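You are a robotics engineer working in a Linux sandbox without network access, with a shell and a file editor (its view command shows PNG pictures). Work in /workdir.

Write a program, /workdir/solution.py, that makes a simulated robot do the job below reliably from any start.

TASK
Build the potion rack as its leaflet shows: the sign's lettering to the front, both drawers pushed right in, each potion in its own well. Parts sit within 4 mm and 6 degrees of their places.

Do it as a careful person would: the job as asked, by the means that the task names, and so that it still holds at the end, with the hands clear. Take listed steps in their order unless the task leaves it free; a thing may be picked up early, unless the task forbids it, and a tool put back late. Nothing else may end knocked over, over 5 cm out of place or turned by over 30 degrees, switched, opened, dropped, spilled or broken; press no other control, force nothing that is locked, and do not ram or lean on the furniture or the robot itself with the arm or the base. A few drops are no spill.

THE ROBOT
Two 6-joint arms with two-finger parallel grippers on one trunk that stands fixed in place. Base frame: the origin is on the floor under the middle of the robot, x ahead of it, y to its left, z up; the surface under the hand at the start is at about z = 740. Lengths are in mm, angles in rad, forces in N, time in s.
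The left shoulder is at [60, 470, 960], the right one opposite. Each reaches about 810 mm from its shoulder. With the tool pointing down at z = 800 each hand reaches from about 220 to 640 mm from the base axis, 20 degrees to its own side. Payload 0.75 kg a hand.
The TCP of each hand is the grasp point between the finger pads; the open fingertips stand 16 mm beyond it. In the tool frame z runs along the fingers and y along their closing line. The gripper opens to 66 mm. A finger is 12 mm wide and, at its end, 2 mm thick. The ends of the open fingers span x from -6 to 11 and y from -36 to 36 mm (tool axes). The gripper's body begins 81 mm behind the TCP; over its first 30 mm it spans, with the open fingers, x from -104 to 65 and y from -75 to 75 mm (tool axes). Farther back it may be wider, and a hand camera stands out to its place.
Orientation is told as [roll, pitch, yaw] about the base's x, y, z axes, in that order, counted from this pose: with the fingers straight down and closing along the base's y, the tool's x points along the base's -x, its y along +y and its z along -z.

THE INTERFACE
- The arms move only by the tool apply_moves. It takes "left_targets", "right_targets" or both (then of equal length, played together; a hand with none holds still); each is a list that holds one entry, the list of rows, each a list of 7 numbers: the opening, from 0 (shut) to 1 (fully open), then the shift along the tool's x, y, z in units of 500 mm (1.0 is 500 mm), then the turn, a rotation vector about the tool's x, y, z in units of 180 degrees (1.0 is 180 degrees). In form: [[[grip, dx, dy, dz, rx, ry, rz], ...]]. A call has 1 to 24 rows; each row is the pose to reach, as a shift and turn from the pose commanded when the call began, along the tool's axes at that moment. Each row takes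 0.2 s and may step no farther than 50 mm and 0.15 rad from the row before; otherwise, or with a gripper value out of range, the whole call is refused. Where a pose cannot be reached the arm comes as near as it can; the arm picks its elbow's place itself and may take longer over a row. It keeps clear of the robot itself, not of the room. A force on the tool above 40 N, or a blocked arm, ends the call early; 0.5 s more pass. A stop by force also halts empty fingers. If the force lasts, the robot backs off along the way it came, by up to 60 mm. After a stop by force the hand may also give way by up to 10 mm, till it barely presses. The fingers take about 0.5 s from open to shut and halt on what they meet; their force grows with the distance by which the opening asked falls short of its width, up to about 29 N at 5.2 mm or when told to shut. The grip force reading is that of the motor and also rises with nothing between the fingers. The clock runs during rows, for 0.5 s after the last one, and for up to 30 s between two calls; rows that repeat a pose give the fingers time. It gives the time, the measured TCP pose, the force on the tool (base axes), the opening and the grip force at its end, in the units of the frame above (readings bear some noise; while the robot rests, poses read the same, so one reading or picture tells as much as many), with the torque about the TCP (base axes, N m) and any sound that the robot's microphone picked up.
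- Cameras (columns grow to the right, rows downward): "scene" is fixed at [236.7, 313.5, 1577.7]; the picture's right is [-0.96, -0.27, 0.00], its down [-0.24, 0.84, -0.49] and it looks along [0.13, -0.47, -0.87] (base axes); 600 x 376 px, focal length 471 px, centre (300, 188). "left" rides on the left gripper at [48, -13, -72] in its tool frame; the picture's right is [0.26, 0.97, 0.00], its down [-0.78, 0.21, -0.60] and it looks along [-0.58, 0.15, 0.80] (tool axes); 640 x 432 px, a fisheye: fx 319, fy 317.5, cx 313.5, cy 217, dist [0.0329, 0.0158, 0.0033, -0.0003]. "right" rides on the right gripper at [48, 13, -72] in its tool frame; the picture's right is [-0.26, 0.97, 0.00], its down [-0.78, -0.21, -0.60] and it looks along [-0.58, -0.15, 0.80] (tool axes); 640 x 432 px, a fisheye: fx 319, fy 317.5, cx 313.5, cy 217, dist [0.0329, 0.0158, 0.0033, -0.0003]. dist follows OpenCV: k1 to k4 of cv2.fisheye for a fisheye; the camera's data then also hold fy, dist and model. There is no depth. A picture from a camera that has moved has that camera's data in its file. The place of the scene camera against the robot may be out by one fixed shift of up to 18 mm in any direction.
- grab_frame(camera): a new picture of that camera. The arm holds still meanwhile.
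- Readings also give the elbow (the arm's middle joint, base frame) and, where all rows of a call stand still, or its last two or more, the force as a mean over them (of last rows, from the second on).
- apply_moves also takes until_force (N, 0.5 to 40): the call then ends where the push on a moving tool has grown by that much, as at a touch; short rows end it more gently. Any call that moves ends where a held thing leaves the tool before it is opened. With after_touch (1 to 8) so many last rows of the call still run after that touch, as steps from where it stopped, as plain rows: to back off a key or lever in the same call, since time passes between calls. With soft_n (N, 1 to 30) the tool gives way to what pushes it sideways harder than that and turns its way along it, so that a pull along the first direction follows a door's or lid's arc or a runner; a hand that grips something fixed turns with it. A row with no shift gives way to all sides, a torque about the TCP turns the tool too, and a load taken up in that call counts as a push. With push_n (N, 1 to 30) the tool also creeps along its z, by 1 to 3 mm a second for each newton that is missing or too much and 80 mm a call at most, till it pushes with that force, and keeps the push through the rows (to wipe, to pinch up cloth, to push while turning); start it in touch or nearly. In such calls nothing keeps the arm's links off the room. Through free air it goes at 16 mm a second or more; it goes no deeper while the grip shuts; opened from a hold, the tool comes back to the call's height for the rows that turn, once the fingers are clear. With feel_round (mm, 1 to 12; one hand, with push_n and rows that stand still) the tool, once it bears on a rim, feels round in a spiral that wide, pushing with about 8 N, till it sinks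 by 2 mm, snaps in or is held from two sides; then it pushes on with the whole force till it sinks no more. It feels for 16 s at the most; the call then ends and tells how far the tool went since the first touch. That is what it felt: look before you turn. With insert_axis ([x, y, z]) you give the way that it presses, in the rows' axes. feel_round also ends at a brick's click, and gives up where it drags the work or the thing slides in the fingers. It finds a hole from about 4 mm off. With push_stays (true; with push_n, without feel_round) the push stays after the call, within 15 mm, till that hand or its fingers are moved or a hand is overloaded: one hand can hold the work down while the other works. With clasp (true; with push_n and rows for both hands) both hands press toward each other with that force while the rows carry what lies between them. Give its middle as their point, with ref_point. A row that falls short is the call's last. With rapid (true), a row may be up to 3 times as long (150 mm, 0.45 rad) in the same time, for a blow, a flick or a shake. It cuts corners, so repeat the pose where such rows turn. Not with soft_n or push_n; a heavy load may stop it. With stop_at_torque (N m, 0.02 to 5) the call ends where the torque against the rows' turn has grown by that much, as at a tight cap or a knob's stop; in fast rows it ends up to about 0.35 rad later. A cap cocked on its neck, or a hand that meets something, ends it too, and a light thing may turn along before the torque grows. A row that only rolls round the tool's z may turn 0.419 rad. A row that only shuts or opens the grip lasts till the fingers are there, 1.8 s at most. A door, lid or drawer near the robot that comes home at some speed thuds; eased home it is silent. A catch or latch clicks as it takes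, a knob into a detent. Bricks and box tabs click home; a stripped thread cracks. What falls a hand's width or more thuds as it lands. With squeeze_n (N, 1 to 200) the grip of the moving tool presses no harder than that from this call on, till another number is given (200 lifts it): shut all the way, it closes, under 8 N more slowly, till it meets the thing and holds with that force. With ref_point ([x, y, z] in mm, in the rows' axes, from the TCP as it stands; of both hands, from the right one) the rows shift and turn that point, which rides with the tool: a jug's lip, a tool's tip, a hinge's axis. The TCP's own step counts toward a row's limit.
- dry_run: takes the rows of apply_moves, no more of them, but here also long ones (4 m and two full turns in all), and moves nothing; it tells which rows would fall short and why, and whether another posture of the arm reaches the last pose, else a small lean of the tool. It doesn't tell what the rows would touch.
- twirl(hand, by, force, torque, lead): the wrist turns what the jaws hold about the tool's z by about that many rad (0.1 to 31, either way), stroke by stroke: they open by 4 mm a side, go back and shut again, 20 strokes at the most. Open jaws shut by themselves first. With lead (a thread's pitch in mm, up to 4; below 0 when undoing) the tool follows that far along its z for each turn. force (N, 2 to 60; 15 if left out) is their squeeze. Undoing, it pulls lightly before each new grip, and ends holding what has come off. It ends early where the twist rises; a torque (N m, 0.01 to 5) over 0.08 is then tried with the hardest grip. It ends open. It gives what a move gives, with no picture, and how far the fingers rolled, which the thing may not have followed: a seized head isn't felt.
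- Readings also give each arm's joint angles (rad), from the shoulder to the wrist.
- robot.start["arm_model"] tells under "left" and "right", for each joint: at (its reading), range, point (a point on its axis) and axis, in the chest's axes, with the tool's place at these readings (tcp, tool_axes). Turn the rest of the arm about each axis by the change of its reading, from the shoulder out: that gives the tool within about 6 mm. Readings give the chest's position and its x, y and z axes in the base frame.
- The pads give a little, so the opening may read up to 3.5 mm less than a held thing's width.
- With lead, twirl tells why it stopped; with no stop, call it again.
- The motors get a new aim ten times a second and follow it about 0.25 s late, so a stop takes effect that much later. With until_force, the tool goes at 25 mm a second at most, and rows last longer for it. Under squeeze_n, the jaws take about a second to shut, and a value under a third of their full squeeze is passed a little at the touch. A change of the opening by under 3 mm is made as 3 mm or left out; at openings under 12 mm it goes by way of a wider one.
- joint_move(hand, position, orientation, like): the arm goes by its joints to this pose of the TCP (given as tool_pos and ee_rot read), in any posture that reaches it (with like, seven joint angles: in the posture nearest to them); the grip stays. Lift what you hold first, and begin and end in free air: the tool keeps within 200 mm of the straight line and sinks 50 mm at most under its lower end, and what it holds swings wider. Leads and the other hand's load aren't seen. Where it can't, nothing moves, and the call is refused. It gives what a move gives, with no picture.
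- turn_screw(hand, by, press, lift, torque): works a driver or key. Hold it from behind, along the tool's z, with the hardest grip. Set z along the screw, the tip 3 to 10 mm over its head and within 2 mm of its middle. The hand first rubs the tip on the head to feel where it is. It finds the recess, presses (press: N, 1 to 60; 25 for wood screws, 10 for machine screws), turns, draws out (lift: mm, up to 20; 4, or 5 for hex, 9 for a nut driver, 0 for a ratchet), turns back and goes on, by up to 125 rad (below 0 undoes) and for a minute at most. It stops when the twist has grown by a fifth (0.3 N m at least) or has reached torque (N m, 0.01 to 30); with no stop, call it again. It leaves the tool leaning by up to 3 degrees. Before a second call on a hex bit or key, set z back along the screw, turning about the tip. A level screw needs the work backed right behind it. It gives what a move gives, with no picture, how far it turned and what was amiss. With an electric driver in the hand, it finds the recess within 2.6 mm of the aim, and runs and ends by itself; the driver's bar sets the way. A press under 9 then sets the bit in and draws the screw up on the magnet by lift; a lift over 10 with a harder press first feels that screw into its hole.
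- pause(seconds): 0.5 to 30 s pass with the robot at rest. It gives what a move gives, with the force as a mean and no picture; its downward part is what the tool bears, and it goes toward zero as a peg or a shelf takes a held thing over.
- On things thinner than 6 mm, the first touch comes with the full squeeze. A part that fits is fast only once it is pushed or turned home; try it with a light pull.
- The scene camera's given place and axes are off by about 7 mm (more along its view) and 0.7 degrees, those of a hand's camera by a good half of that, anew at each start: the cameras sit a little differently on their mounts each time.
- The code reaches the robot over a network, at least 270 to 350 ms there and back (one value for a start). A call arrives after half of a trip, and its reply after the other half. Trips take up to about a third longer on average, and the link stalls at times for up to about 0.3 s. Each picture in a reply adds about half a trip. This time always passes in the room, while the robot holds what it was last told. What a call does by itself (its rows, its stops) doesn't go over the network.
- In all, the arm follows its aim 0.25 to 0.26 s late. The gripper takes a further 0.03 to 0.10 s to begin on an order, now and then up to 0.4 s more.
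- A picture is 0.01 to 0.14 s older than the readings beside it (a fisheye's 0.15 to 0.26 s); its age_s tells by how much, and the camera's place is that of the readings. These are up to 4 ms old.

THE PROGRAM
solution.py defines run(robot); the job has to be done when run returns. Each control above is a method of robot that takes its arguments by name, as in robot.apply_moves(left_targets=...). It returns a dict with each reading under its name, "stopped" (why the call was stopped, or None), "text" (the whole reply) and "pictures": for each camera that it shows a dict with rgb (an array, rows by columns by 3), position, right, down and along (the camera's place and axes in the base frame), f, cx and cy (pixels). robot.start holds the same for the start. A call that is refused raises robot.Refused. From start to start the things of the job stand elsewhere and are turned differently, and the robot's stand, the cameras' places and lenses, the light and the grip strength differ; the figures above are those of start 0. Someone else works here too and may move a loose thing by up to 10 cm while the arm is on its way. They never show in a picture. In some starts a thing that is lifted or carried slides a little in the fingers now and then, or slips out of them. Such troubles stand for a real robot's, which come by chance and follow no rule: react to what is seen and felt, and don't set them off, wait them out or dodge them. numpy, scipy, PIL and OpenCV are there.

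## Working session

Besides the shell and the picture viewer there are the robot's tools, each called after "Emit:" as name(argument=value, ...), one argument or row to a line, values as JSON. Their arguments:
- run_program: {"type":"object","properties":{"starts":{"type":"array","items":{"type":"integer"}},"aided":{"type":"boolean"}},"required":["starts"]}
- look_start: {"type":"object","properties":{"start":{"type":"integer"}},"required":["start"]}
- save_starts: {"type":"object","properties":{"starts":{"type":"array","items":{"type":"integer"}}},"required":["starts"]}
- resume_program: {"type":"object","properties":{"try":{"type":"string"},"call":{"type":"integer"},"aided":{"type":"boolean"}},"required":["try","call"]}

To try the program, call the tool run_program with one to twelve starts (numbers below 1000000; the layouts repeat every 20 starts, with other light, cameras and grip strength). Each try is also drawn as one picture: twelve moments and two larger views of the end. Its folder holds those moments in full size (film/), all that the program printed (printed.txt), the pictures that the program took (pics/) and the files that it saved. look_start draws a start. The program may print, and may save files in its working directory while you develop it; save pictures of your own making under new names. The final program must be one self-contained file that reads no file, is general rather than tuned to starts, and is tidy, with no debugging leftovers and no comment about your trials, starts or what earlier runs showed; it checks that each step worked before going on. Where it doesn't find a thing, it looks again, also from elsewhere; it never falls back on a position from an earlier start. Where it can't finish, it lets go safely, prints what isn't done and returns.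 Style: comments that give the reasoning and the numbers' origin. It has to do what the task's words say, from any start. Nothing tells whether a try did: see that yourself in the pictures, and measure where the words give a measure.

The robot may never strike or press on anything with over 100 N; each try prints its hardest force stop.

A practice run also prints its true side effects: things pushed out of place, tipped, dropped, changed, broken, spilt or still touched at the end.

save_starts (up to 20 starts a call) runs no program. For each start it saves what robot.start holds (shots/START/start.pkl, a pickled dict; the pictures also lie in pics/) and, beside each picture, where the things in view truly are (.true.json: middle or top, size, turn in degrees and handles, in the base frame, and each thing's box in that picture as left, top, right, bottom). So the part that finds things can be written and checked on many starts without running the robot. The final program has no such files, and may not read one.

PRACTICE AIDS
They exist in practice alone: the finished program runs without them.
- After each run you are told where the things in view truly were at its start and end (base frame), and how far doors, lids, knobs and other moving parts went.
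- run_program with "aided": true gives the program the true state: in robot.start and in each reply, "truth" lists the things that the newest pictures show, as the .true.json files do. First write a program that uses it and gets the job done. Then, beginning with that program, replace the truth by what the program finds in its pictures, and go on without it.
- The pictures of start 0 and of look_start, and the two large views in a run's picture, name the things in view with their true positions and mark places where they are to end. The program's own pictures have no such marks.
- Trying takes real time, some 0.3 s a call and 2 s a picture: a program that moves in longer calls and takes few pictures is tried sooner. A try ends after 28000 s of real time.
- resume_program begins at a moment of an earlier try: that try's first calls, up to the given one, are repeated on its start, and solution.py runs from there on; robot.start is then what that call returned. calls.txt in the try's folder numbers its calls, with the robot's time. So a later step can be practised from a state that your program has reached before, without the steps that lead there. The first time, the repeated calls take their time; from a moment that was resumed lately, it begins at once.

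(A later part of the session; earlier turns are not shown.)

```bash
cd /workdir && cat src/c_vision.py src/d_arm.py
```

```text
from b_shapes import *

# ----------------------------------------------------------------------------
# Fitting the shapes to pictures
# ----------------------------------------------------------------------------


def spread(mm, degrees):
    """The covariance of a twist from its standard deviations."""
    return np.diag(np.concatenate([np.ones(3) * mm, np.ones(3) * degrees * DEG]) ** 2)


class Body:
    """A frame that rides on its parent (or stands in the base frame), perhaps with a shape.

    doubt is the covariance of its pose, as a twist in its own axes; None holds it fixed.
    """

    def __init__(self, name, local, shape=None, parent=None, doubt=None):
        self.name, self.local, self.shape, self.parent, self.doubt = name, local, shape, parent, doubt

    @property
    def pose(self):
        return self.local if self.parent is None else self.parent.pose @ self.local

    def put(self, where, parent, doubt):
        self.local = where if parent is None else inv(parent.pose) @ where
        self.parent, self.doubt = parent, doubt

    def chain(self):
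        return [self] + ([] if self.parent is None else self.parent.chain())


def camera_pose(picture):
    return pose(picture["position"], squared_up(np.column_stack([picture[axis] for axis in ("right", "down", "along")])))


def tones(rgb):
    """Log brightness and two log colour ratios: light and colour cast only shift them."""
    red, green, blue = np.moveaxis(np.log(np.asarray(rgb, np.float32) + 10), -1, 0)
    return np.stack([(red + green + blue) / 3, red - green, green - blue], -1)


GAMMA = 1.5  # with this exponent, tabs and their slots measure the same from both sides
TONES = tones(list(COLOURS.values()))  # material, (facing up, upright), tone
TONE_SPREAD = np.array([[0.22, 0.07, 0.10], [0.38, 0.13, 0.20]])  # upright faces take on the colours round them
TONE_SLACK = np.array([2.2 if "potion" in name else 1.5 if name in ("slot", "hole", "well", "purple") else 1.0
                       for name in COLOURS])


def expected_tones(materials, upward):
    share = np.clip(upward, 0, 1)[:, None]
    mean = TONES[materials, 0] * share + TONES[materials, 1] * (1 - share)
    return mean, (TONE_SPREAD[0] * share + TONE_SPREAD[1] * (1 - share)) * TONE_SLACK[materials, None]


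def likeness(tone, mean, deviation):
    """1 for the expected colour, falling off slowly enough to forgive shadows and gloss."""
    return 1 / (1 + (((tone - mean) / deviation) ** 2).sum(-1) / 9) ** 2


class View:
    """One picture with its lens and the body of its camera (x right, y down, z along)."""

    def __init__(self, picture, camera, cast=(0, 0, 0)):
        self.camera, self.cast = camera, np.array(cast, float)
        # The lens blurs light, not grey values: edges are only unbiased with the gamma undone.
        self.light = cv2.GaussianBlur(np.asarray(picture["rgb"], np.float32) ** GAMMA, (0, 0), 0.6)
        self.rgb = self.light ** (1 / GAMMA)
        self.focal = np.array([picture["f"], picture.get("fy", picture["f"])])
        self.centre = np.array([picture["cx"], picture["cy"]])
        self.bend = np.array([1, *picture["dist"]]) if picture.get("model") == "fisheye" else None
        self.size = np.array(self.rgb.shape[1::-1])

    def _radius(self, angle):
        if self.bend is None:
            return np.tan(np.minimum(angle, 1.5))
        return angle * np.polyval(self.bend[::-1], angle ** 2)

    def project(self, points):
        """Pixels of points that are given in the camera's frame."""
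        off_axis = np.hypot(points[..., 0], points[..., 1]) + 1e-9
        scale = self._radius(np.arctan2(off_axis, points[..., 2])) / off_axis
        return points[..., :2] * scale[..., None] * self.focal + self.centre

    def pixels(self, points):
        return self.project(apply(inv(self.camera.pose), points))

    def rays(self, pixels):
        """Unit rays through pixels, in the base frame."""
        flat = (pixels - self.centre) / self.focal
        radius = np.linalg.norm(flat, axis=-1, keepdims=True) + 1e-9
        angles = np.linspace(0, 1.45, 600)
        angle = np.interp(radius, self._radius(angles), angles)
        return np.concatenate([flat / radius * np.sin(angle), np.cos(angle)], -1) @ self.camera.pose[:3, :3].T

    def shows(self, pixels, border=4):
        """The fisheye's corners are black beyond 1.13 focal lengths from the centre."""
        inside = ((pixels > border) & (pixels < self.size - 1 - border)).all(-1)
        return inside & (np.linalg.norm((pixels - self.centre) / self.focal, axis=-1) < 1.11)

    def sample(self, pixels):
        grid = np.asarray(pixels, np.float32).reshape(-1, pixels.shape[-2], 2)
        colours = cv2.remap(self.light, grid, None, cv2.INTER_LINEAR, borderMode=cv2.BORDER_REPLICATE)
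        return colours.reshape(*pixels.shape[:-1], 3)

    def render(self, bodies, pixels):
        """What the model shows at pixels: depth, body, material, upward part of the normal, roughness."""
        rays, eye = self.rays(pixels), self.camera.pose[:3, 3]
        depth, upward = np.full(len(rays), np.inf), np.zeros(len(rays))
        owner, material, rough = np.full(len(rays), -1), np.full(len(rays), -1), np.zeros(len(rays), bool)
        for index, body in enumerate(bodies):
            where, shape = body.pose, body.shape
            to_middle = apply(where, shape.middle) - eye
            slack = to_middle @ to_middle - shape.radius ** 2
            near = np.flatnonzero(rays @ to_middle > (np.sqrt(slack) if slack > 0 else -np.inf))
            if len(near):
                reach, solid, normal = shape.cast(apply(inv(where), eye), rays[near] @ where[:3, :3])
                nearer = reach < depth[near]
                near, solid = near[nearer], solid[nearer]
                depth[near], owner[near], upward[near] = reach[nearer], index, normal[nearer] @ where[2, :3]
                material[near], rough[near] = shape.materials[solid], shape.is_rough[solid]
        return depth, owner, material, upward, rough


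class Edges:
    """The model's edge points that a view should show, and the colours expected on their two sides."""

    BESIDE = 2.0  # px: far enough from an edge to be clear of its blur

    def __init__(self, view, bodies, measured):
        self.view, self.bodies = view, bodies
        eye = view.camera.pose[:3, 3]
        found = []
        for index, body in enumerate(bodies):
            if body in measured:
                shape, where = body.shape, body.pose
                to_eye = apply(inv(where), eye) - shape.points
                first, second = ((normal * to_eye).sum(1) > 0 for normal in shape.normals)
                crease = (shape.normals[0] * shape.normals[1]).sum(1) < 0.6
                keep = np.flatnonzero((first != second) | (first & crease))
                found.append(np.column_stack([np.full(len(keep), index), keep, apply(where, shape.points[keep]),
                                              shape.tangents[keep] @ where[:3, :3].T]))
        found = np.vstack(found)
        pixels = view.pixels(found[:, 2:5])
        along = view.pixels(found[:, 2:5] + 0.1 * found[:, 5:]) - pixels
        # Points closer together than a pixel, or off the picture, tell nothing.
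        keep = view.shows(pixels) & (np.linalg.norm(along, axis=1) > 0.03)
        found, pixels, along = found[keep], pixels[keep], unit(along[keep])
        across = along[:, ::-1] * (1, -1)

        offsets = np.array([-self.BESIDE - 0.6, -0.25, 0.25, self.BESIDE + 0.6])
        beside = pixels + offsets[:, None, None] * across
        depth, _, material, upward, rough = (a.reshape(4, -1) for a in view.render(bodies, beside.reshape(-1, 2)))
        mean, deviation = (a.reshape(4, -1, 3) for a in expected_tones(material.ravel(), upward.ravel()))
        known = material >= 0
        mean[~known] = 0
        # An edge counts where it is in plain sight, has some contrast, and no second edge runs close by.
        step = np.linalg.norm((mean[2] - mean[1]) / TONE_SPREAD[0], axis=1)
        other = np.linalg.norm((mean[[0, 3]] - mean[[1, 2]]) / TONE_SPREAD[0], axis=2).max(0)
        distance = np.linalg.norm(found[:, 2:5] - eye, axis=1)
        keep = (depth[1:3].max(0) > distance - 1.5) & ~rough.any(0) & (step > 1) & (other < 0.5 * step)
        keep &= np.abs(depth[1:3] - distance).min(0) < 6
        self.owner, self.index = found[keep, 0].astype(int), found[keep, 1].astype(int)
        self.pixels, self.along, self.across = pixels[keep], along[keep], across[keep]
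        self.mean, self.deviation, self.known = mean[::3, keep], deviation[::3, keep], known[::3, keep]
        self.material, self.upward = material[::3, keep], upward[::3, keep]

    def points(self):
        points = np.zeros((len(self.owner), 3))
        for index in np.unique(self.owner):
            body, mine = self.bodies[index], self.owner == index
            points[mine] = apply(body.pose, body.shape.points[self.index[mine]])
        return points

    def offsets(self):
        """How far across the edge each point has moved since it was first projected, in px."""
        return ((self.view.pixels(self.points()) - self.pixels) * self.across).sum(1)

    def jacobian(self, unknowns):
        """The offsets' change with the twists of the unknown bodies."""
        points, view = self.points(), self.view
        gradient = ((view.pixels(points + 0.01 * np.eye(3)[:, None]) - view.pixels(points)) * self.across).sum(2).T * 100
        result = np.zeros((len(points), 6 * len(unknowns)))
        for column, unknown in enumerate(unknowns):
            carries = np.array([unknown in body.chain() for body in self.bodies])[self.owner]
            sign = carries[:, None] - float(unknown in view.camera.chain())
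            where = unknown.pose
            twist = np.hstack([gradient @ where[:3, :3], np.cross(points - where[:3, 3], gradient) @ where[:3, :3]])
            result[:, 6 * column:6 * column + 6] = sign * twist
        return result

    def search(self, reach):
        """Scores every half pixel within reach of each point as the place of its edge."""
        pad = int(2 * self.BESIDE)
        steps = np.arange(-2 * reach - pad, 2 * reach + pad + 1) / 2
        line = self.pixels[:, None] + steps[:, None] * self.across[:, None]
        colours = sum(self.view.sample(line + k * self.along[:, None]) for k in (-1.2, 0, 1.2)) / 3
        tone = tones(colours ** (1 / GAMMA)) - self.view.cast
        sides = tone[:, :-2 * pad], tone[:, 2 * pad:]
        score = 1.0
        for own, other in (0, 1), (1, 0):
            # Against an unknown background, any colour will do but the thing's own.
            fits = likeness(sides[own], self.mean[own][:, None], self.deviation[own][:, None])
            differs = 1 - 0.8 * likeness(sides[own], sides[other], 2 * TONE_SPREAD[0])
            score = score * np.where(self.known[own][:, None], fits, differs)
        seen, wanted = (sides[1] - sides[0]) / TONE_SPREAD[0], (self.mean[1] - self.mean[0]) / TONE_SPREAD[0]
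        agree = np.clip((unit(seen) * unit(wanted)[:, None]).sum(2), 0, 1)
        strength = (seen ** 2).sum(2)
        score = np.sqrt(score) * np.where(self.known.all(0)[:, None], agree, 1) * strength / (strength + 0.5)

        # The edge itself is where the colour changes fastest.
        change = colours[:, pad + 2:2 - pad] - colours[:, pad - 2:-pad - 2]
        slope = np.linalg.norm(change, axis=2)
        before, here, after = slope[:, :-2], slope[:, 1:-1], slope[:, 2:]
        peak = (here > before) & (here >= after) & self.view.shows(line[:, pad + 1:-pad - 1])
        self.places = steps[pad + 1:-pad - 1] + 0.25 * (after - before) / np.maximum(2 * here - before - after, 1e-6)
        self.scores = np.where(peak, score[:, 1:-1], 0)
        self.sides = [side[:, 1:-1] for side in sides]

    def match(self, offsets, blur):
        """The best candidate near each offset: its place, its weight and its index."""
        weight = self.scores * np.exp(-0.5 * np.minimum(((self.places - offsets[:, None]) / blur) ** 2, 50))
        best = weight.argmax(1)
        rows = np.arange(len(best))
        return self.places[rows, best], weight[rows, best] / (weight[rows, best] + 0.15), best

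    def worth(self, blur):
        """A table of what it is worth to move each point by each half-pixel step."""
        kernel = np.exp(-0.5 * (np.arange(-int(6 * blur), int(6 * blur) + 1) / (2 * blur)) ** 2)
        return np.log1p(np.minimum(cv2.filter2D(self.scores, -1, kernel[None], borderType=cv2.BORDER_CONSTANT), 1) / 0.3)

    def balance(self):
        """Learns the picture's brightness and colour cast from the faces beside well-matched edges."""
        _, weight, best = self.match(self.offsets(), 1.0)
        seen = np.stack([side[np.arange(len(best)), best] for side in self.sides])
        use = self.known & (self.upward > 0.7) & (weight > 0.4) & (TONE_SLACK[self.material] == 1)
        use &= self.material != MATERIAL["black"]
        if use.sum() > 30:
            self.view.cast += np.median((seen - self.mean)[use], axis=0)


class Fit:
    """Moves the doubtful bodies until the model's edges lie on those of the pictures."""

    NOISE = 1.0  # px; neighbouring points err alike, so this is several times one point's scatter

    def __init__(self, views, bodies, measured):
        self.views, self.bodies, self.measured = views, bodies, measured
        chains = [link for body in [*measured, *(view.camera for view in views)] for link in body.chain()]
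        self.unknowns = [body for body in dict.fromkeys(chains) if body.doubt is not None]
        self.priors = [body.local.copy() for body in self.unknowns]
        size = 6 * len(self.unknowns)
        self.prior_doubt = np.zeros((size, size))
        for k, body in enumerate(self.unknowns):
            self.prior_doubt[6 * k:6 * k + 6, 6 * k:6 * k + 6] = body.doubt + spread(1e-3, 1e-3)
        self.prior_weight = np.linalg.inv(self.prior_doubt)
        self.doubt = self.prior_doubt
        self.random = np.random.default_rng(0)

    def run(self):
        reach = self._look(self.prior_doubt)
        if reach > 5:
            self._explore(self.prior_doubt, reach)
            self._look(reach=max(6, reach // 3))
            self._explore(self.prior_doubt / 9, max(6, reach // 3))
        self._settle(3.0, 2.0, 1.5, 1.0)
        for edges in self.edges:
            edges.balance()
        self._look(reach=5)
        self._settle(1.5, 1.0, 0.8, 0.7)
        return self

    def undo(self):
        for body, prior in zip(self.unknowns, self.priors):
            body.local = prior.copy()

    def _departure(self):
        return np.concatenate([to_twist(inv(prior) @ body.local) for body, prior in zip(self.unknowns, self.priors)])

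    def _move(self, step):
        for k, body in enumerate(self.unknowns):
            body.local = body.local @ from_twist(step[6 * k:6 * k + 6])

    def _look(self, doubt=None, reach=None):
        self.edges = [Edges(view, self.bodies, self.measured) for view in self.views]
        self.edges = [edges for edges in self.edges if len(edges.owner)]
        if reach is None:
            jacobians = [edges.jacobian(self.unknowns) for edges in self.edges]
            wander = np.concatenate([np.sqrt(((j @ doubt) * j).sum(1)) for j in jacobians] + [[1.0]])
            reach = int(np.clip(3 * np.percentile(wander, 90), 5, 60))
        for edges in self.edges:
            edges.search(reach)
        return reach

    def _explore(self, doubt, reach):
        """Cross-entropy search, which does not get caught on the nearest edge as the fine fit would."""
        if not self.edges:
            return
        jacobian = np.vstack([edges.jacobian(self.unknowns) for edges in self.edges])
        rows = np.unique(np.linspace(0, len(jacobian) - 1, 500).astype(int))
        jacobian, departure = jacobian[rows], self._departure()
        mean = np.zeros(len(doubt))
        for blur in np.geomspace(max(reach / 8, 1.5), 1.2, 4):
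            table = np.vstack([edges.worth(blur) for edges in self.edges])[rows]
            table[:, [0, -1]] = 0
            for _ in range(3):
                steps = mean + self.random.standard_normal((700, len(mean))) @ np.linalg.cholesky(doubt).T
                columns = np.clip(2 * steps @ jacobian.T + table.shape[1] / 2, 0, table.shape[1] - 1).astype(int)
                total = departure + steps
                value = table[np.arange(len(rows)), columns].sum(1) - ((total @ self.prior_weight) * total).sum(1)
                best = steps[np.argsort(-value)[:50]]
                doubt = 0.75 * (best - mean).T @ (best - mean) / len(best) + 0.2 * doubt
                mean = best.mean(0)
        self._move(mean)

    def _settle(self, *blurs):
        for blur in blurs:
            normal, pull = self.prior_weight.copy(), -self.prior_weight @ self._departure()
            for edges in self.edges:
                offsets, jacobian = edges.offsets(), edges.jacobian(self.unknowns)
                places, weight, _ = edges.match(offsets, blur)
                weighted = jacobian.T * weight / self.NOISE ** 2
                normal += weighted @ jacobian
                pull += weighted @ (places - offsets)
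            self.doubt = np.linalg.inv(normal)
            self._move(self.doubt @ pull)

    def support(self, *bodies):
        """How many of these bodies' edge points should show, and the share that was found in place."""
        found = [np.zeros(0, bool)]
        for edges in self.edges:
            mine = np.isin(edges.owner, [self.bodies.index(body) for body in bodies if body in self.bodies])
            found.append(edges.match(edges.offsets(), 0.8)[1][mine] > 0.45)
        found = np.concatenate(found)
        return len(found), found.sum() / max(len(found), 1)

    def doubt_of(self, body):
        k = 6 * self.unknowns.index(body)
        return self.doubt[k:k + 6, k:k + 6]
from c_vision import *

# ----------------------------------------------------------------------------
# One arm: where its hand truly is, and how to bring it somewhere
# ----------------------------------------------------------------------------

OPENING = 66.0
FINGER_SHAPES = {side: Shape(*finger_solids(side=side), spacing=1.5) for side in (-1, 1)}


class PoseError:
    """A Kalman filter for the difference between the hand's true pose and the one read from the motors.

    Its state: the joints' offsets (6), their give under the arm's weight (6), a shift of the shoulder (3)
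    and a twist of the hand (6) that holds only near the posture of the last look.
    """

    PRIOR = np.concatenate([np.array([1.2, 1.5, 1.5, 3, 3, 3, 0, 2, 2, 3, 3, 3]) * DEG, [6, 6, 4],
                            [2, 2, 2], [0.5 * DEG] * 3]) ** 2
    NEAR = 0.5  # rad: over such a change of posture the local twist is forgotten

    def __init__(self, kinematics):
        self.kinematics = kinematics
        self.state, self.doubt, self.last = np.zeros(21), np.diag(self.PRIOR), np.zeros(6)

    def _levers(self, q):
        """The hand's lever about each joint against gravity, in arm lengths."""
        points, axes, tool = self.kinematics.frames(q)
        return (np.cross(apply(tool, (-15, 0, -110)) - points, -EZ) * axes).sum(1) / (600, 600, 400, 200, 200, 200)

    def _kept(self, q):
        return np.concatenate([np.ones(15), np.full(6, np.exp(-0.5 * ((q - self.last) ** 2).sum() / self.NEAR ** 2))])

    def true_pose(self, q):
        state = self.state * self._kept(q)
        return (shift(*state[12:15]) @ self.kinematics.tool(q + state[:6] + state[6:12] * self._levers(q))
                @ from_twist(state[15:]))

    def joints_for(self, tool):
        """The joint readings at which the hand truly has this pose."""
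        q = self.kinematics.joints(tool) - self.state[:6]
        for _ in range(3):
            q = self.kinematics.joints(tool @ inv(self.true_pose(q)) @ self.kinematics.tool(q))
        return q

    def _spread(self, q):
        kept, jacobian = self._kept(q), self.kinematics.jacobian(q + self.state[:6])
        doubt = self.doubt * np.outer(kept, kept) + np.diag(self.PRIOR * (1 - kept ** 2))
        doubt[15:, 15:] += spread(0.5, 0.12)  # the readings' noise
        shoulder = np.vstack([self.kinematics.tool(q)[:3, :3].T, np.zeros((3, 3))])
        return doubt, np.hstack([jacobian, jacobian * self._levers(q), shoulder, np.eye(6)])

    def doubt_at(self, q):
        doubt, effect = self._spread(q)
        return effect @ doubt @ effect.T

    def learn(self, q, tool, tool_doubt):
        """Takes in the outcome of a fit that began from true_pose(q) and doubt_at(q)."""
        doubt, effect = self._spread(q)
        before = effect @ doubt @ effect.T
        gain = doubt @ effect.T @ np.linalg.inv(before)
        self.state, self.last = self.state * self._kept(q), q
        for _ in range(3):
            self.state = self.state + gain @ to_twist(inv(self.true_pose(q)) @ tool)
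        self.doubt = doubt - gain @ (before - tool_doubt) @ gain.T


class Arm:
    # Measured in free air, for each joint, in rad: the command leads the reading by LEAD_UP while the angle
    # grows and by LEAD_DOWN while it shrinks. The shoulder's large figure is the arm's weight at 480 mm.
    LEAD_UP = np.array([3, -3.5, 4, 4, 6, 3.5]) / 1000
    LEAD_DOWN = np.array([-3, -40, -14, -3, -6, -4]) / 1000
    STIFFNESS = np.array([120, 165, 180, 70, 120, 20]) * 1000.0  # N mm / rad, from pressing on the board

    def __init__(self, robot, name):
        self.robot, self.name = robot, name
        self.kinematics = Kinematics(robot.start["arm_model"][name], robot.start["chest position"])
        self.error = PoseError(self.kinematics)
        self.hand = Body(name + " hand", np.eye(4), Shape([], palm_solids(self.kinematics.hand_sign)))
        self.fingers = [Body(name + " finger", np.eye(4), FINGER_SHAPES[side], self.hand) for side in (-1, 1)]
        self.note(robot.start)
        self.camera = Body(name + " camera", inv(self.read) @ camera_pose(robot.start["pictures"][name]), None, self.hand)
        self.opening, self.held = OPENING, None
        self.heading, self.trim = np.zeros(6), np.zeros((2, 6))
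        self.aim, self.aim_is_exact = self.read, False

    @property
    def bodies(self):
        return [self.hand, *self.fingers]

    def note(self, reply):
        axes = Rotation.from_euler("xyz", reply[self.name + "_ee_rot"]).as_matrix() @ FINGERS_DOWN
        self.read = pose(reply[self.name + "_tool_pos"], axes)
        self.q = self.kinematics.joints(self.read)
        self.width, self.force = reply[self.name + "_width"], np.array(reply[self.name + "_wrist_force"])
        self.hand.local = self.error.true_pose(self.q)
        self.set_fingers(self.width)

    def set_fingers(self, width):
        for side, finger in zip((-1, 1), self.fingers):
            finger.local = shift(y=side * width / 2)

    def _lead(self, q):
        """What the command must be ahead of the reading to get the joints through their friction."""
        lever = np.linalg.norm((self.kinematics.tool(q)[:3, 3] - self.kinematics.shoulder)[:2])
        down = self.LEAD_DOWN * (1, 0.25 + 0.75 * lever / 480, 1, 1, 1, 1) + self.trim[0]
        return down + (self.LEAD_UP + self.trim[1] - down) * (self.heading + 1) / 2

    def _send(self, aims, **options):
        """Plays the aims as rows, 24 to a call. Tells whether they ran to their end."""
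        while aims:
            rows = [[self.opening / OPENING, *(to_twist(inv(self.aim) @ aim) / (500, 500, 500, np.pi, np.pi, np.pi)).tolist()]
                    for aim in aims[:24]]
            reply = self.robot.apply_moves(**{self.name + "_targets": [rows]}, **options)
            self.note(reply)
            if reply["stopped"]:
                self.aim, self.aim_is_exact = self.read, False
                return False
            self.aim, aims = aims[:24][-1], aims[24:]
        return True

    def resync(self):
        """Rows count from the commanded pose, which isn't told; a joint move on the spot sets it. Needs free air."""
        if not self.aim_is_exact:
            aim = self.kinematics.tool(self.q + self._lead(self.q))
            angles = Rotation.from_matrix(aim[:3, :3] @ FINGERS_DOWN).as_euler("xyz")
            try:
                self.note(self.robot.joint_move(hand=self.name, position=aim[:3, 3].tolist(), orientation=angles.tolist(),
                                                like=np.insert(self.q, 2, 0).tolist()))
                self.aim, self.aim_is_exact = aim, True
            except self.robot.Refused:
                pass  # the leads' trim makes up for it until the next chance

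    def play(self, postures, force=None, rest=1, **options):
        """Goes through the postures, one to a row. With force (N, base frame) it leans on what is in its way."""
        aims, previous = [], self.q
        for q in postures:
            if force is None:
                self.heading = np.clip(self.heading + (q - previous) / 0.002, -1, 1)
            previous, lead = q, self._lead(q)
            if force is not None:
                lead = lead + self.kinematics.jacobian(q)[:3].T @ (force @ self.kinematics.tool(q)[:3, :3]) / self.STIFFNESS
            aim, last = self.kinematics.tool(q + lead), (aims or [self.aim])[-1]
            steps = int(max(np.divide(apart(last, aim), (45, 8)))) + 1  # a row may step 50 mm and 8.6 degrees
            aims += [between(last, aim, (k + 1) / steps) for k in range(steps)]
        return self._send(aims + aims[-1:] * rest, **options)

    def line(self, target, step=20.0):
        """Postures along the straight line to a true pose, step mm (or a third as many degrees) apart."""
        steps = int(max(np.divide(apart(self.hand.pose, target), (step, step / 3)))) + 1
        return [self.error.joints_for(between(self.hand.pose, target, (k + 1) / steps)) for k in range(steps)]

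    def move(self, target, step=20.0):
        """A straight move through free air; what it misses by trims the leads."""
        postures = self.line(target, step)
        done = self.play(postures)
        miss = np.clip(postures[-1] - self.q, -0.015, 0.015)
        self.trim = np.clip(self.trim + miss * (0.35 + 0.2 * np.outer((-1, 1), self.heading)), -0.025, 0.025)
        return done

    def settle(self, target, mm=1.0, degrees=0.6, tries=5):
        for _ in range(tries):
            if max(np.divide(apart(self.hand.pose, target), (mm, degrees))) < 1 or not self.move(target):
                break

    def grip(self, opening, **options):
        self.opening = float(np.clip(opening, 0, OPENING))
        self._send([self.aim] * 3, **options)
```

```bash
cd /workdir && cat src/e_bench.py src/f_plan.py src/g_route.py src/h_places.py
```

```text
from d_arm import *

# ----------------------------------------------------------------------------
# What stands on the bench, and looking at it
# ----------------------------------------------------------------------------

SHAPES = {"side": Shape(side_solids()), "divider": Shape(divider_solids()), "tread": Shape(tread_solids()),
          "sign": Shape(sign_solids()), "drawer": Shape(drawer_solids()), "plinth": Shape(plinth_solids()),
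          "board": Shape(*board_solids()), "surroundings": Shape([], surroundings_solids()),
          **{name: Shape(potion_solids(name), spacing=2.5) for name in COLOURS if "potion" in name}}


class Bench:
    def __init__(self, robot):
        self.robot = robot
        self.arms = [Arm(robot, "left"), Arm(robot, "right")]
        self.casts = {arm: np.zeros(3) for arm in self.arms}
        self.plinth = Body("plinth", np.eye(4), SHAPES["plinth"])
        self.board = Body("board", np.eye(4), SHAPES["board"], self.plinth)
        self.surroundings = Body("surroundings", np.eye(4), SHAPES["surroundings"], self.plinth)
        self.parts = []

    def other(self, arm):
        return self.arms[1 - self.arms.index(arm)]

    def obstacles(self, but=None):
        return [body for body in [*self.things, self.surroundings] if body is not but]

    @property
    def things(self):
        return [self.board, self.plinth, *self.parts]

    @property
    def bodies(self):
        return self.things + [body for arm in self.arms for body in arm.bodies]

    def calibrate_camera(self, arm, picture):
        """The fingers' outlines tell how the camera sits on its mount."""
        arm.camera.doubt = spread(2.5, 0.3)
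        Fit([View(picture, arm.camera)], arm.fingers, arm.fingers).run()
        arm.camera.doubt = None

    def view(self, arm, picture=None):
        if picture is None:
            picture = self.robot.grab_frame(camera=arm.name)["pictures"][arm.name]
        return View(picture, arm.camera, self.casts[arm])

    def fit(self, views, measured=None):
        for arm in self.arms:
            arm.hand.local, arm.hand.doubt = arm.error.true_pose(arm.q), arm.error.doubt_at(arm.q)
        return Fit(views, self.bodies, self.things if measured is None else measured).run()

    def keep(self, fit):
        for arm in self.arms:
            if arm.hand in fit.unknowns:
                arm.error.learn(arm.q, arm.hand.local, fit.doubt_of(arm.hand))
            for view in fit.views:
                if view.camera is arm.camera:
                    self.casts[arm] = view.cast
        for part in self.parts:
            if part in fit.unknowns:
                part.doubt = fit.doubt_of(part) + part.drift

    def look(self, *arms):
        fit = self.fit([self.view(arm) for arm in arms])
        self.keep(fit)
        return fit
from e_bench import *

# ----------------------------------------------------------------------------
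# Grasps, clearances and paths
# ----------------------------------------------------------------------------

PINCH = np.array([4.4, 0, 11])  # the middle of the patch with which the fingertips hold, in the tool's frame
FAR = 25.0  # gaps beyond this aren't worked out


def gap(shape, where, other, other_where):
    """The distance between two shapes; below 0 where they overlap."""
    relative, least = inv(other_where) @ where, FAR
    if np.linalg.norm(apply(relative, shape.middle) - other.middle) < shape.radius + other.radius + FAR:
        for a, b, a_in_b in (shape, other, relative), (other, shape, inv(relative)):
            points = apply(a_in_b, a.wires)
            points = points[((points > b.low - FAR) & (points < b.high + FAR)).all(1)]
            least = min(least, b.gaps(points).min(initial=FAR))
    return least


@functools.lru_cache(None)
def hand_shape(hand_sign, opening):
    fingers = [moved(shift(y=side * opening / 2), solid) for side in (-1, 1) for solid in sum(finger_solids(side=side), [])]
    return Shape([], fingers + palm_solids(hand_sign))


class Grasp:
    """The tool's pose in a part's frame. flaw rates it for carrying, seating_flaw for fitting the part in."""

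    def __init__(self, tool, width, flaw, seating_flaw):
        self.tool, self.width, self.flaw, self.seating_flaw = tool, width, flaw, seating_flaw
        self.pinch = apply(tool, PINCH)
        self.wide, self.loose = int(min(width + 18, OPENING)), int(min(width + 10, OPENING))


# Where each kind of part can be pinched: the point, the closing line, the width, and the two flaws.
# Only one of the places that a part's symmetry makes alike is listed.
NEVER = np.inf
PINCHES = {
    "side": [((x, 0, z), EY, 8, flaw, seating) for x, z, flaw, seating in (
        (-42, 36, 0.6, 0.3), (-22, 38, 0.3, 0), (0, 55, 0, 0.5), (2, 78, 0, 1.5), (22, 50, 0, 0.3), (22, 76, 0, 1),
        (44, 40, 0.3, 0.6), (44, 70, 0.2, 1.5), (44, 105, 0.2, 6), (44, 138, 0.3, NEVER))]
    + [((44, 0, z), EX, 24, 2, NEVER) for z in (112, 135)],
    "divider": [((x, 0, z), EY, 8, 0, seating) for x, z, seating in ((0, 36, 0.3), (-12, 36, 0), (-24, 34, 0.2))]
    + [((0, 0, 31), EZ, 35, 3, NEVER), ((0, 0, 24), EZ, 49, 2, NEVER)],
    "tread": [((0, y, 8), EX, 42, flaw, seating) for y, flaw, seating in ((0, 0, 0), (20, 0.1, 0), (40, 0.3, 0.3), (66, 0.8, NEVER))]
    + [((0, 66, 7), EZ, 14, 1, NEVER)],
    "sign": [((0, y, z), EX, 6, abs(y) / 80, abs(y) / 60) for y, z in ((0, 27), (-24, 26), (24, 26), (-48, 25), (48, 25), (-72, 22), (72, 22))]
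    + [((0, y, 18), EZ, 36, 2, NEVER) for y in (-50, 0, 50)],
    "drawer": [((-19, 0, 21), EY, 56.4, 0.2, 0), ((6, 0, 21), EY, 56.4, 0, 3)]
    + [((6, y, 23), EY, 3, 1, NEVER) for y in (-26.7, 26.7)],
    "potion": [((0, 0, 21), EY, 22, 0, 0), ((0, 0, 44), EY, 9.4, 1, 2)],
}
SYMMETRIES = {"divider": 2, "tread": 2, "potion": 24}  # turns about z that leave a part the same


@functools.lru_cache(None)
def grasps_of(name):
    """All ways of coming at the pinches, every 15 degrees, in which the hand clears the part itself."""
    found = []
    for point, across, width, flaw, seating_flaw in PINCHES[name.split()[-1]]:
        for angle, sign in itertools.product(range(0, 360, 15), (1, -1)):
            along = rot(across * angle * DEG) @ np.roll(across, 1)
            tool = pose(point, np.column_stack([np.cross(sign * across, along), sign * across, along])) @ shift(*-PINCH)
            grasp = Grasp(tool, width, flaw, seating_flaw)
            room = min(gap(hand_shape(0, grasp.wide), tool @ shift(z=-back), SHAPES[name], np.eye(4)) for back in (0, 20, 45))
            if room > 4 and gap(hand_shape(0, int(width + 3)), tool, SHAPES[name], np.eye(4)) > 0.3:
                found.append(grasp)
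    return found


def symmetries_of(name):
    count = SYMMETRIES.get(name.split()[-1], 1)
    return [turn(EZ, 360 * k / count) for k in range(count)]


def posture_flaw(arm, tools):
    """Rates the postures for a stack of tool poses; infinite where the arm can't work in them."""
    q = arm.kinematics.joints(tools) - arm.error.state[:6]
    stretch, wrist = arm.kinematics.stretch(tools), q[..., 4] / DEG
    margin = np.minimum(q - arm.kinematics.limits[:, 0], arm.kinematics.limits[:, 1] - q).min(-1)
    # The arm is straight at 606 mm. A straight wrist is singular, and a folded one nears the forearm.
    flaw = (np.maximum(stretch - 555, 0) / 25) ** 2 + (np.maximum(45 - wrist, 0) / 12) ** 2
    flaw = flaw + (np.maximum(wrist - 92, 0) / 12) ** 2 + 0.1 * q[..., 3] ** 2 + 0.03 * q[..., 5] ** 2
    return np.where((stretch < 596) & (wrist > 22) & (wrist < 112) & (margin > 0.12), flaw, np.inf)


def crowding(arm, opening, tools, obstacles):
    """Rates how near the hand comes to the obstacles in these poses; infinite where it might touch."""
    shape, flaw = hand_shape(arm.kinematics.hand_sign, opening), 0.0
    for body in obstacles:
        where = body.pose
        least = min(gap(shape, tool, body.shape, where) for tool in tools)
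        if least < (2 if body.name in ("board", "plinth") else 3.5):
            return np.inf
        flaw += (max(12 - least, 0) / 5) ** 2 * (0.3 if body.name in ("board", "plinth") else 1)
    return flaw


def forearm_points(arm, q):
    points = arm.kinematics.frames(q + arm.error.state[:6])[0]
    return np.linspace(points[2], points[3], 8)


def room_at(bench, arm, q):
    """The least gap between the arm, with what it holds, and all else."""
    tool, other = arm.error.true_pose(q), bench.other(arm)
    moving = [(hand_shape(arm.kinematics.hand_sign, int(max(arm.opening, arm.width))), tool)]
    if arm.held:
        moving.append((arm.held.shape, tool @ arm.held.local))
    obstacles = bench.obstacles(arm.held) + other.bodies
    least = min(gap(*mover, body.shape, body.pose) for mover in moving for body in obstacles)
    # A forearm is taken as 40 mm in radius.
    own, others = forearm_points(arm, q), forearm_points(other, other.q)
    least = min([least, np.linalg.norm(own[:, None] - others, axis=2).min() - 80]
                + [shape.gaps(apply(inv(where), others)).min() - 40 for shape, where in moving]
                + [body.shape.gaps(apply(inv(body.pose), own)).min() - 40 for body in obstacles])
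    return least


def raised(arm, q, height):
    """The posture so much higher, drawn in toward the shoulder as far as the reach asks for."""
    tool = shift(z=height) @ arm.kinematics.tool(q)
    inward = unit((arm.kinematics.shoulder - apply(tool, (0, 0, -HAND))) * (1, 1, 0))
    for _ in range(30):
        if arm.kinematics.stretch(tool) > 590:
            tool = shift(*8 * inward) @ tool
    return arm.kinematics.joints(tool)


def plan_path(bench, arm, goal):
    """Postures, one to a row, that lead to the goal posture: straight if there is room, else over the top."""
    def spaced(*corners):
        path = []
        for a, b in zip(corners, corners[1:]):
            steps = int(np.abs((b - a) / (0.05, 0.05, 0.07, 0.1, 0.1, 0.12)).max()) + 1
            path.extend(np.linspace(a, b, steps + 1)[1:])
        return path

    def has_room(path, wanted):
        # Near its two ends, a path needn't have more room than the ends have.
        for k in random.permutation(len(path)):
            needed = min(wanted, ends[0] - 1 + 2 * k, ends[1] - 1 + 2 * (len(path) - 1 - k))
            if path[k][4] < 0.25 or room_at(bench, arm, path[k]) < needed:
                return False
        return True

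    random, start = np.random.default_rng(0), arm.q
    ends = room_at(bench, arm, start), room_at(bench, arm, goal)
    heights = sorted(itertools.product((0, 50, 110, 180), repeat=2), key=sum)
    for wanted, strays in (20, 0), (20, 1), (12, 0), (12, 3), (6, 3):
        for (first, last), _ in itertools.product(heights, range(max(strays, 1))):
            corners = [start] + [raised(arm, start, first)] * (first > 0) + [raised(arm, goal, last)] * (last > 0) + [goal]
            if strays:
                k = 1 + (first > 0)
                corners.insert(k, (corners[k - 1] + corners[k]) / 2 + random.normal((0, -0.3, 0, 0, 0, 0), (0.25, 0.2, 0.25, 0.4, 0.3, 0.7)))
            limits = arm.kinematics.limits
            if all(((q > limits[:, 0]) & (q < limits[:, 1])).all() for q in corners[1:]) and has_room(spaced(*corners), wanted):
                return spaced(*corners)
    return None
from f_plan import *

# ----------------------------------------------------------------------------
# Which hand takes a part how, and whether it has to change hands on the way
# ----------------------------------------------------------------------------

LIFT = 35.0  # clears the 12 mm rails and the 14 mm slots with room to spare
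STAND_OFF = 60.0  # from so far back along the fingers the camera has the whole pinch in view
STANDS_ALONE = ("tread", "drawer", "potion")


class Hold:
    """An arm with a grasp. The part is relabelled by twin, one of its symmetries; way is how it is fitted in."""

    def __init__(self, flaw, arm, grasp, twin=np.eye(4), way=None):
        self.flaw, self.arm, self.grasp, self.twin, self.way = flaw, arm, grasp, twin, way


def best_holds(bench, part, where, pairs, ways, opening):
    """For each pair of arm and grasp, the best twin and way at this pose of the part; best first.

    A way is a list of displacements, in the part's axes, through which the part is to pass.
    """
    obstacles, holds = bench.obstacles(part), []
    options = list(itertools.product(symmetries_of(part.name), ways))
    twins = np.array([twin for twin, _ in options])
    passing = np.array([[where @ step for step in way.steps] for _, way in options])
    backs = np.array([shift(z=-back) for back in (0, 25, STAND_OFF)])
    for arm, grasp in pairs:
        tools = twins @ grasp.tool
        free, carried = (where @ tools)[:, None] @ backs, passing @ tools[:, None]
        flaws = posture_flaw(arm, np.concatenate([free, carried], 1))
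        flaws = (flaws.max(1) + flaws[:, 0]) / 2 + [way.flaw(apply(twin, grasp.pinch)) for twin, way in options]
        best = Hold(np.inf, arm, grasp)
        for k in np.argsort(flaws)[:12]:
            if flaws[k] < best.flaw - 0.1:
                flaw = flaws[k] + crowding(arm, getattr(grasp, opening), free[k], obstacles)
                if flaw < best.flaw:
                    flaw += crowding(arm, int(grasp.width), carried[k], obstacles) / 2
                if flaw < best.flaw:
                    best = Hold(flaw, arm, grasp, *options[k])
        if best.flaw < np.inf:
            holds.append(best)
    return sorted(holds, key=lambda hold: hold.flaw)


class Upward:
    steps = [shift(z=LIFT)]

    def __init__(self, where):
        self.steps = [inv(where) @ shift(z=LIFT) @ where]

    def flaw(self, pinch):
        return 0.0


def pickups(bench, part, where, pairs=None):
    pairs = pairs or list(itertools.product(bench.arms, grasps_of(part.name)))
    holds = best_holds(bench, part, where, pairs, [Upward(where)], "wide")
    for hold in holds:
        hold.flaw += hold.grasp.flaw
    return sorted(holds, key=lambda hold: hold.flaw)


def seatings(bench, part, place, pairs):
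    pairs = [(arm, grasp) for arm, grasp in pairs if grasp.seating_flaw < NEVER]
    holds = best_holds(bench, part, place.pose, pairs, place.ways, "loose")
    for hold in holds:
        hold.flaw += hold.grasp.seating_flaw
    return sorted(holds, key=lambda hold: hold.flaw)


def meeting(bench, part, giver, taker, twin):
    """The best pose of the part in the air for passing it on, with its flaw; None if the hands would clash."""
    given, taken = giver.grasp.tool, twin @ taker.grasp.tool
    hands = [hand_shape(hold.arm.kinematics.hand_sign, hold.grasp.wide) for hold in (giver, taker)]
    room = min(gap(hands[0], given @ shift(z=-a), hands[1], taken @ shift(z=-b)) for a, b in ((0, 0), (25, 0), (0, 25)))
    if room < 12 or given[:3, 2] @ taken[:3, 2] > 0.45:
        return None
    # The hands come from their own sides. The turn about the line between them and the place are free.
    across = unit(given[:3, 2] - taken[:3, 2]) * giver.arm.kinematics.hand_sign
    other = unit(np.cross(across, np.roll(given[:3, 1], 1) + 0.1 * given[:3, 0]))
    centred = inv(pose((given[:3, 3] + taken[:3, 3]) / 2, np.column_stack([other, across, np.cross(other, across)])))
    wheres = np.array([shift(x, y, z) @ turn(EX, roll) @ turn(EY, angle) @ centred
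                       for x, y, z, roll, angle in itertools.product((300, 360, 420), (-60, 0, 60), (900, 950, 1000),
                                                                     (-25, 0, 25), range(0, 360, 30))])
    flaws = (wheres[:, 2, 3] - 900) / 500 + (max(20 - room, 0) / 5) ** 2
    for hold, tool in (giver, given), (taker, taken):
        flaws = flaws + np.maximum(*(posture_flaw(hold.arm, wheres @ tool @ shift(z=-back)) for back in (0, STAND_OFF)))
    for k in np.argsort(flaws)[:60]:
        moving = [(part.shape, wheres[k])] + [(hand, wheres[k] @ tool @ shift(z=-back))
                                              for hand, tool in zip(hands, (given, taken)) for back in (0, STAND_OFF)]
        if flaws[k] < np.inf and all(gap(*mover, body.shape, body.pose) >= FAR for mover in moving for body in bench.obstacles(part)):
            return flaws[k], wheres[k]
    return None


def free_spots(bench, part):
    """Upright poses on the board that leave the part well clear of all else, the handiest first."""
    yaws = {"tread": (0, 30, 60, 90, 120, 150), "drawer": (0, 60, -60)}.get(part.name, (0,))
    spots = [bench.board.pose @ shift(x, y) @ turn(EZ, yaw)
             for x in range(-155, 0, 15) for y in range(-300, 301, 30) for yaw in yaws]
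    spots.sort(key=lambda spot: np.hypot(spot[0, 3] - 330, spot[1, 3]))
    board = bench.board.shape
    for spot in spots:
        corners = apply(inv(bench.board.pose) @ spot, part.shape.corners)[:, :2]
        if ((corners > board.low[:2] + 3) & (corners < board.high[:2] - 3)).all() and all(
                gap(part.shape, spot, body.shape, body.pose) > 18 for body in bench.things[1:] if body is not part):
            if gap(part.shape, shift(z=4) @ spot, board, bench.board.pose) > 3.9:
                yield spot


class Route:
    """The next moves for a part: its first hold, then straight to its seat, to the other hand or to a spot."""

    def __init__(self, flaw, first, seat=None, taker=None, meeting=None, spot=None):
        self.flaw, self.first, self.seat, self.taker, self.meeting, self.spot = flaw, first, seat, taker, meeting, spot


def plan_route(bench, part, place):
    everything = list(itertools.product(bench.arms, grasps_of(part.name)))
    holder = next((arm for arm in bench.arms if arm.held is part), None)
    firsts = [Hold(0.0, holder, holder.grasp)] if holder else pickups(bench, part, part.pose)
    seats = seatings(bench, part, place, everything + ([(holder, holder.grasp)] if holder else []))
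    seat_of = {(seat.arm, seat.grasp): seat for seat in seats}
    routes = [Route(first.flaw + seat_of[first.arm, first.grasp].flaw, first, seat=seat_of[first.arm, first.grasp])
              for first in firsts if (first.arm, first.grasp) in seat_of]
    best = min(routes, key=lambda route: route.flaw, default=Route(np.inf, None))
    upright = holder or part.pose[2, 2] > 0.9

    # Setting a part down is safer than passing it through the air, so it counts as the smaller flaw.
    if firsts and seats and upright and part.name.split()[-1] in STANDS_ALONE and best.flaw > firsts[0].flaw + seats[0].flaw + 3:
        few = [[hold for arm in bench.arms for hold in [h for h in holds if h.arm is arm][:8]] for holds in (firsts, seats)]
        for spot in itertools.islice(free_spots(bench, part), 30):
            legs = []
            for holds in few:
                before = {(hold.arm, hold.grasp): hold for hold in holds}
                legs.append(min(((there.flaw + before[there.arm, there.grasp].flaw, before[there.arm, there.grasp], there)
                                 for there in pickups(bench, part, spot, list(before))), key=lambda leg: leg[0], default=(np.inf,)))
            if legs[0][0] + legs[1][0] + 3 < best.flaw:
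                best = Route(legs[0][0] + legs[1][0] + 3, legs[0][1], spot=spot @ legs[0][2].twin)

    pairs = sorted(((first.flaw + seat.flaw + 4, k, n) for k, first in enumerate(firsts[:150]) for n, seat in enumerate(seats)
                    if first.arm is not seat.arm))
    twins, met = symmetries_of(part.name), 0
    for flaw, k, n in pairs[:3000]:
        for twin in twins[::max(len(twins) // 4, 1)] if flaw < best.flaw and met < 25 else ():
            found = meeting(bench, part, firsts[k], seats[n], twin)
            met += found is not None
            if found and flaw + found[0] < best.flaw:
                best = Route(flaw + found[0], firsts[k], taker=Hold(0.0, seats[n].arm, seats[n].grasp, twin), meeting=found[1])
    return best if best.first else None
from g_route import *

# ----------------------------------------------------------------------------
# The places in the rack and the ways into them
# ----------------------------------------------------------------------------


def displaced(pivot, change):
    """A shift (mm) and a turn (degrees, as a rotation vector) about a pivot."""
    return shift(*(np.add(pivot, change[:3]))) @ pose(axes=rot(np.multiply(change[3:], DEG))) @ shift(*np.negative(pivot))


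class Way:
    """A part comes in tilted, so that one corner, the pivot, enters first. entry is its displacement as that
    corner meets the opening; it is a little to the side on which the corner is sure to be over the opening."""

    def __init__(self, pivot, entry, side, inward=-EZ, end=np.zeros(3)):
        self.pivot, self.entry, self.side, self.inward = np.array(pivot, float), np.array(entry, float), side, inward
        hover = self.entry - np.concatenate([inward * 20, np.zeros(3)])
        self.steps = [displaced(pivot, hover), displaced(pivot, self.entry)]

    def flaw(self, pinch):
        """Pressing on a corner twists the part in the fingers the more, the farther off to the side they hold it."""
        return (np.linalg.norm(np.cross(pinch - self.pivot, self.inward)) / 60) ** 2


class Place:
    def __init__(self, title, name, at, ways):
        self.title, self.name, self.local, self.ways = title, name, shift(*at), ways


def plate_ways(front, back):
    return [Way((x, 0, 0), (-4 * end, 1.2, 14, 3, 7 * end, 0), end) for x, end in ((front, -1), (back, 1))]


def tread_ways():
    return [Way((0, SIDE_Y * end, 0), (1.3 * tip, 1.3 * end, 12.7, -3.5 * end, 5 * tip, 0), (tip, end))
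            for end in (-1, 1) for tip in (-1, 1)]


def sign_ways():
    return [Way((0, SIDE_Y * end, 0), (-1.2 * tip, 0, 12.3, -3 * end, 5 * tip, 0), (tip, end)) for end in (-1, 1) for tip in (-1, 1)]


def drawer_ways(side):
    return [Way((42, 28.2 * side, 0), (-43, -1.5 * side, 1, 0, 0, -4 * side), side, EX)]


def potion_ways():
    return [Way(11 * toward, (*(-2 * toward[:2]), 9, *(7 * np.cross(EZ, toward))), toward) for toward in (EX, EY, -EX, -EY)]


def rack_places():
    """The leaflet's steps 2 to 9 in its order; left and right are as seen from the front."""
    low, high, well = 56.0, 98.0, 5.0
    return [Place("left side", "side", (6, SIDE_Y, 6), plate_ways(-36, 34)),
            Place("right side", "side", (6, -SIDE_Y, 6), plate_ways(-36, 34)),
            Place("divider", "divider", (-13, 0, 6), plate_ways(-22, 22)),
            Place("lower tread", "tread", (-29, 0, low), tread_ways()),
            Place("upper tread", "tread", (15, 0, high), tread_ways()),
            Place("sign", "sign", (50, 0, 158), sign_ways()),
            Place("left drawer", "drawer", (-19, 33, PLINTH_TOP), drawer_ways(1)),
            Place("right drawer", "drawer", (-19, -33, PLINTH_TOP), drawer_ways(-1)),
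            Place("blue potion", "blue potion", (15, WELL_Y, high + well), potion_ways()),
            Place("green potion", "green potion", (15, -WELL_Y, high + well), potion_ways()),
            Place("red potion", "red potion", (-29, WELL_Y, low + well), potion_ways()),
            Place("yellow potion", "yellow potion", (-29, -WELL_Y, low + well), potion_ways())]
```

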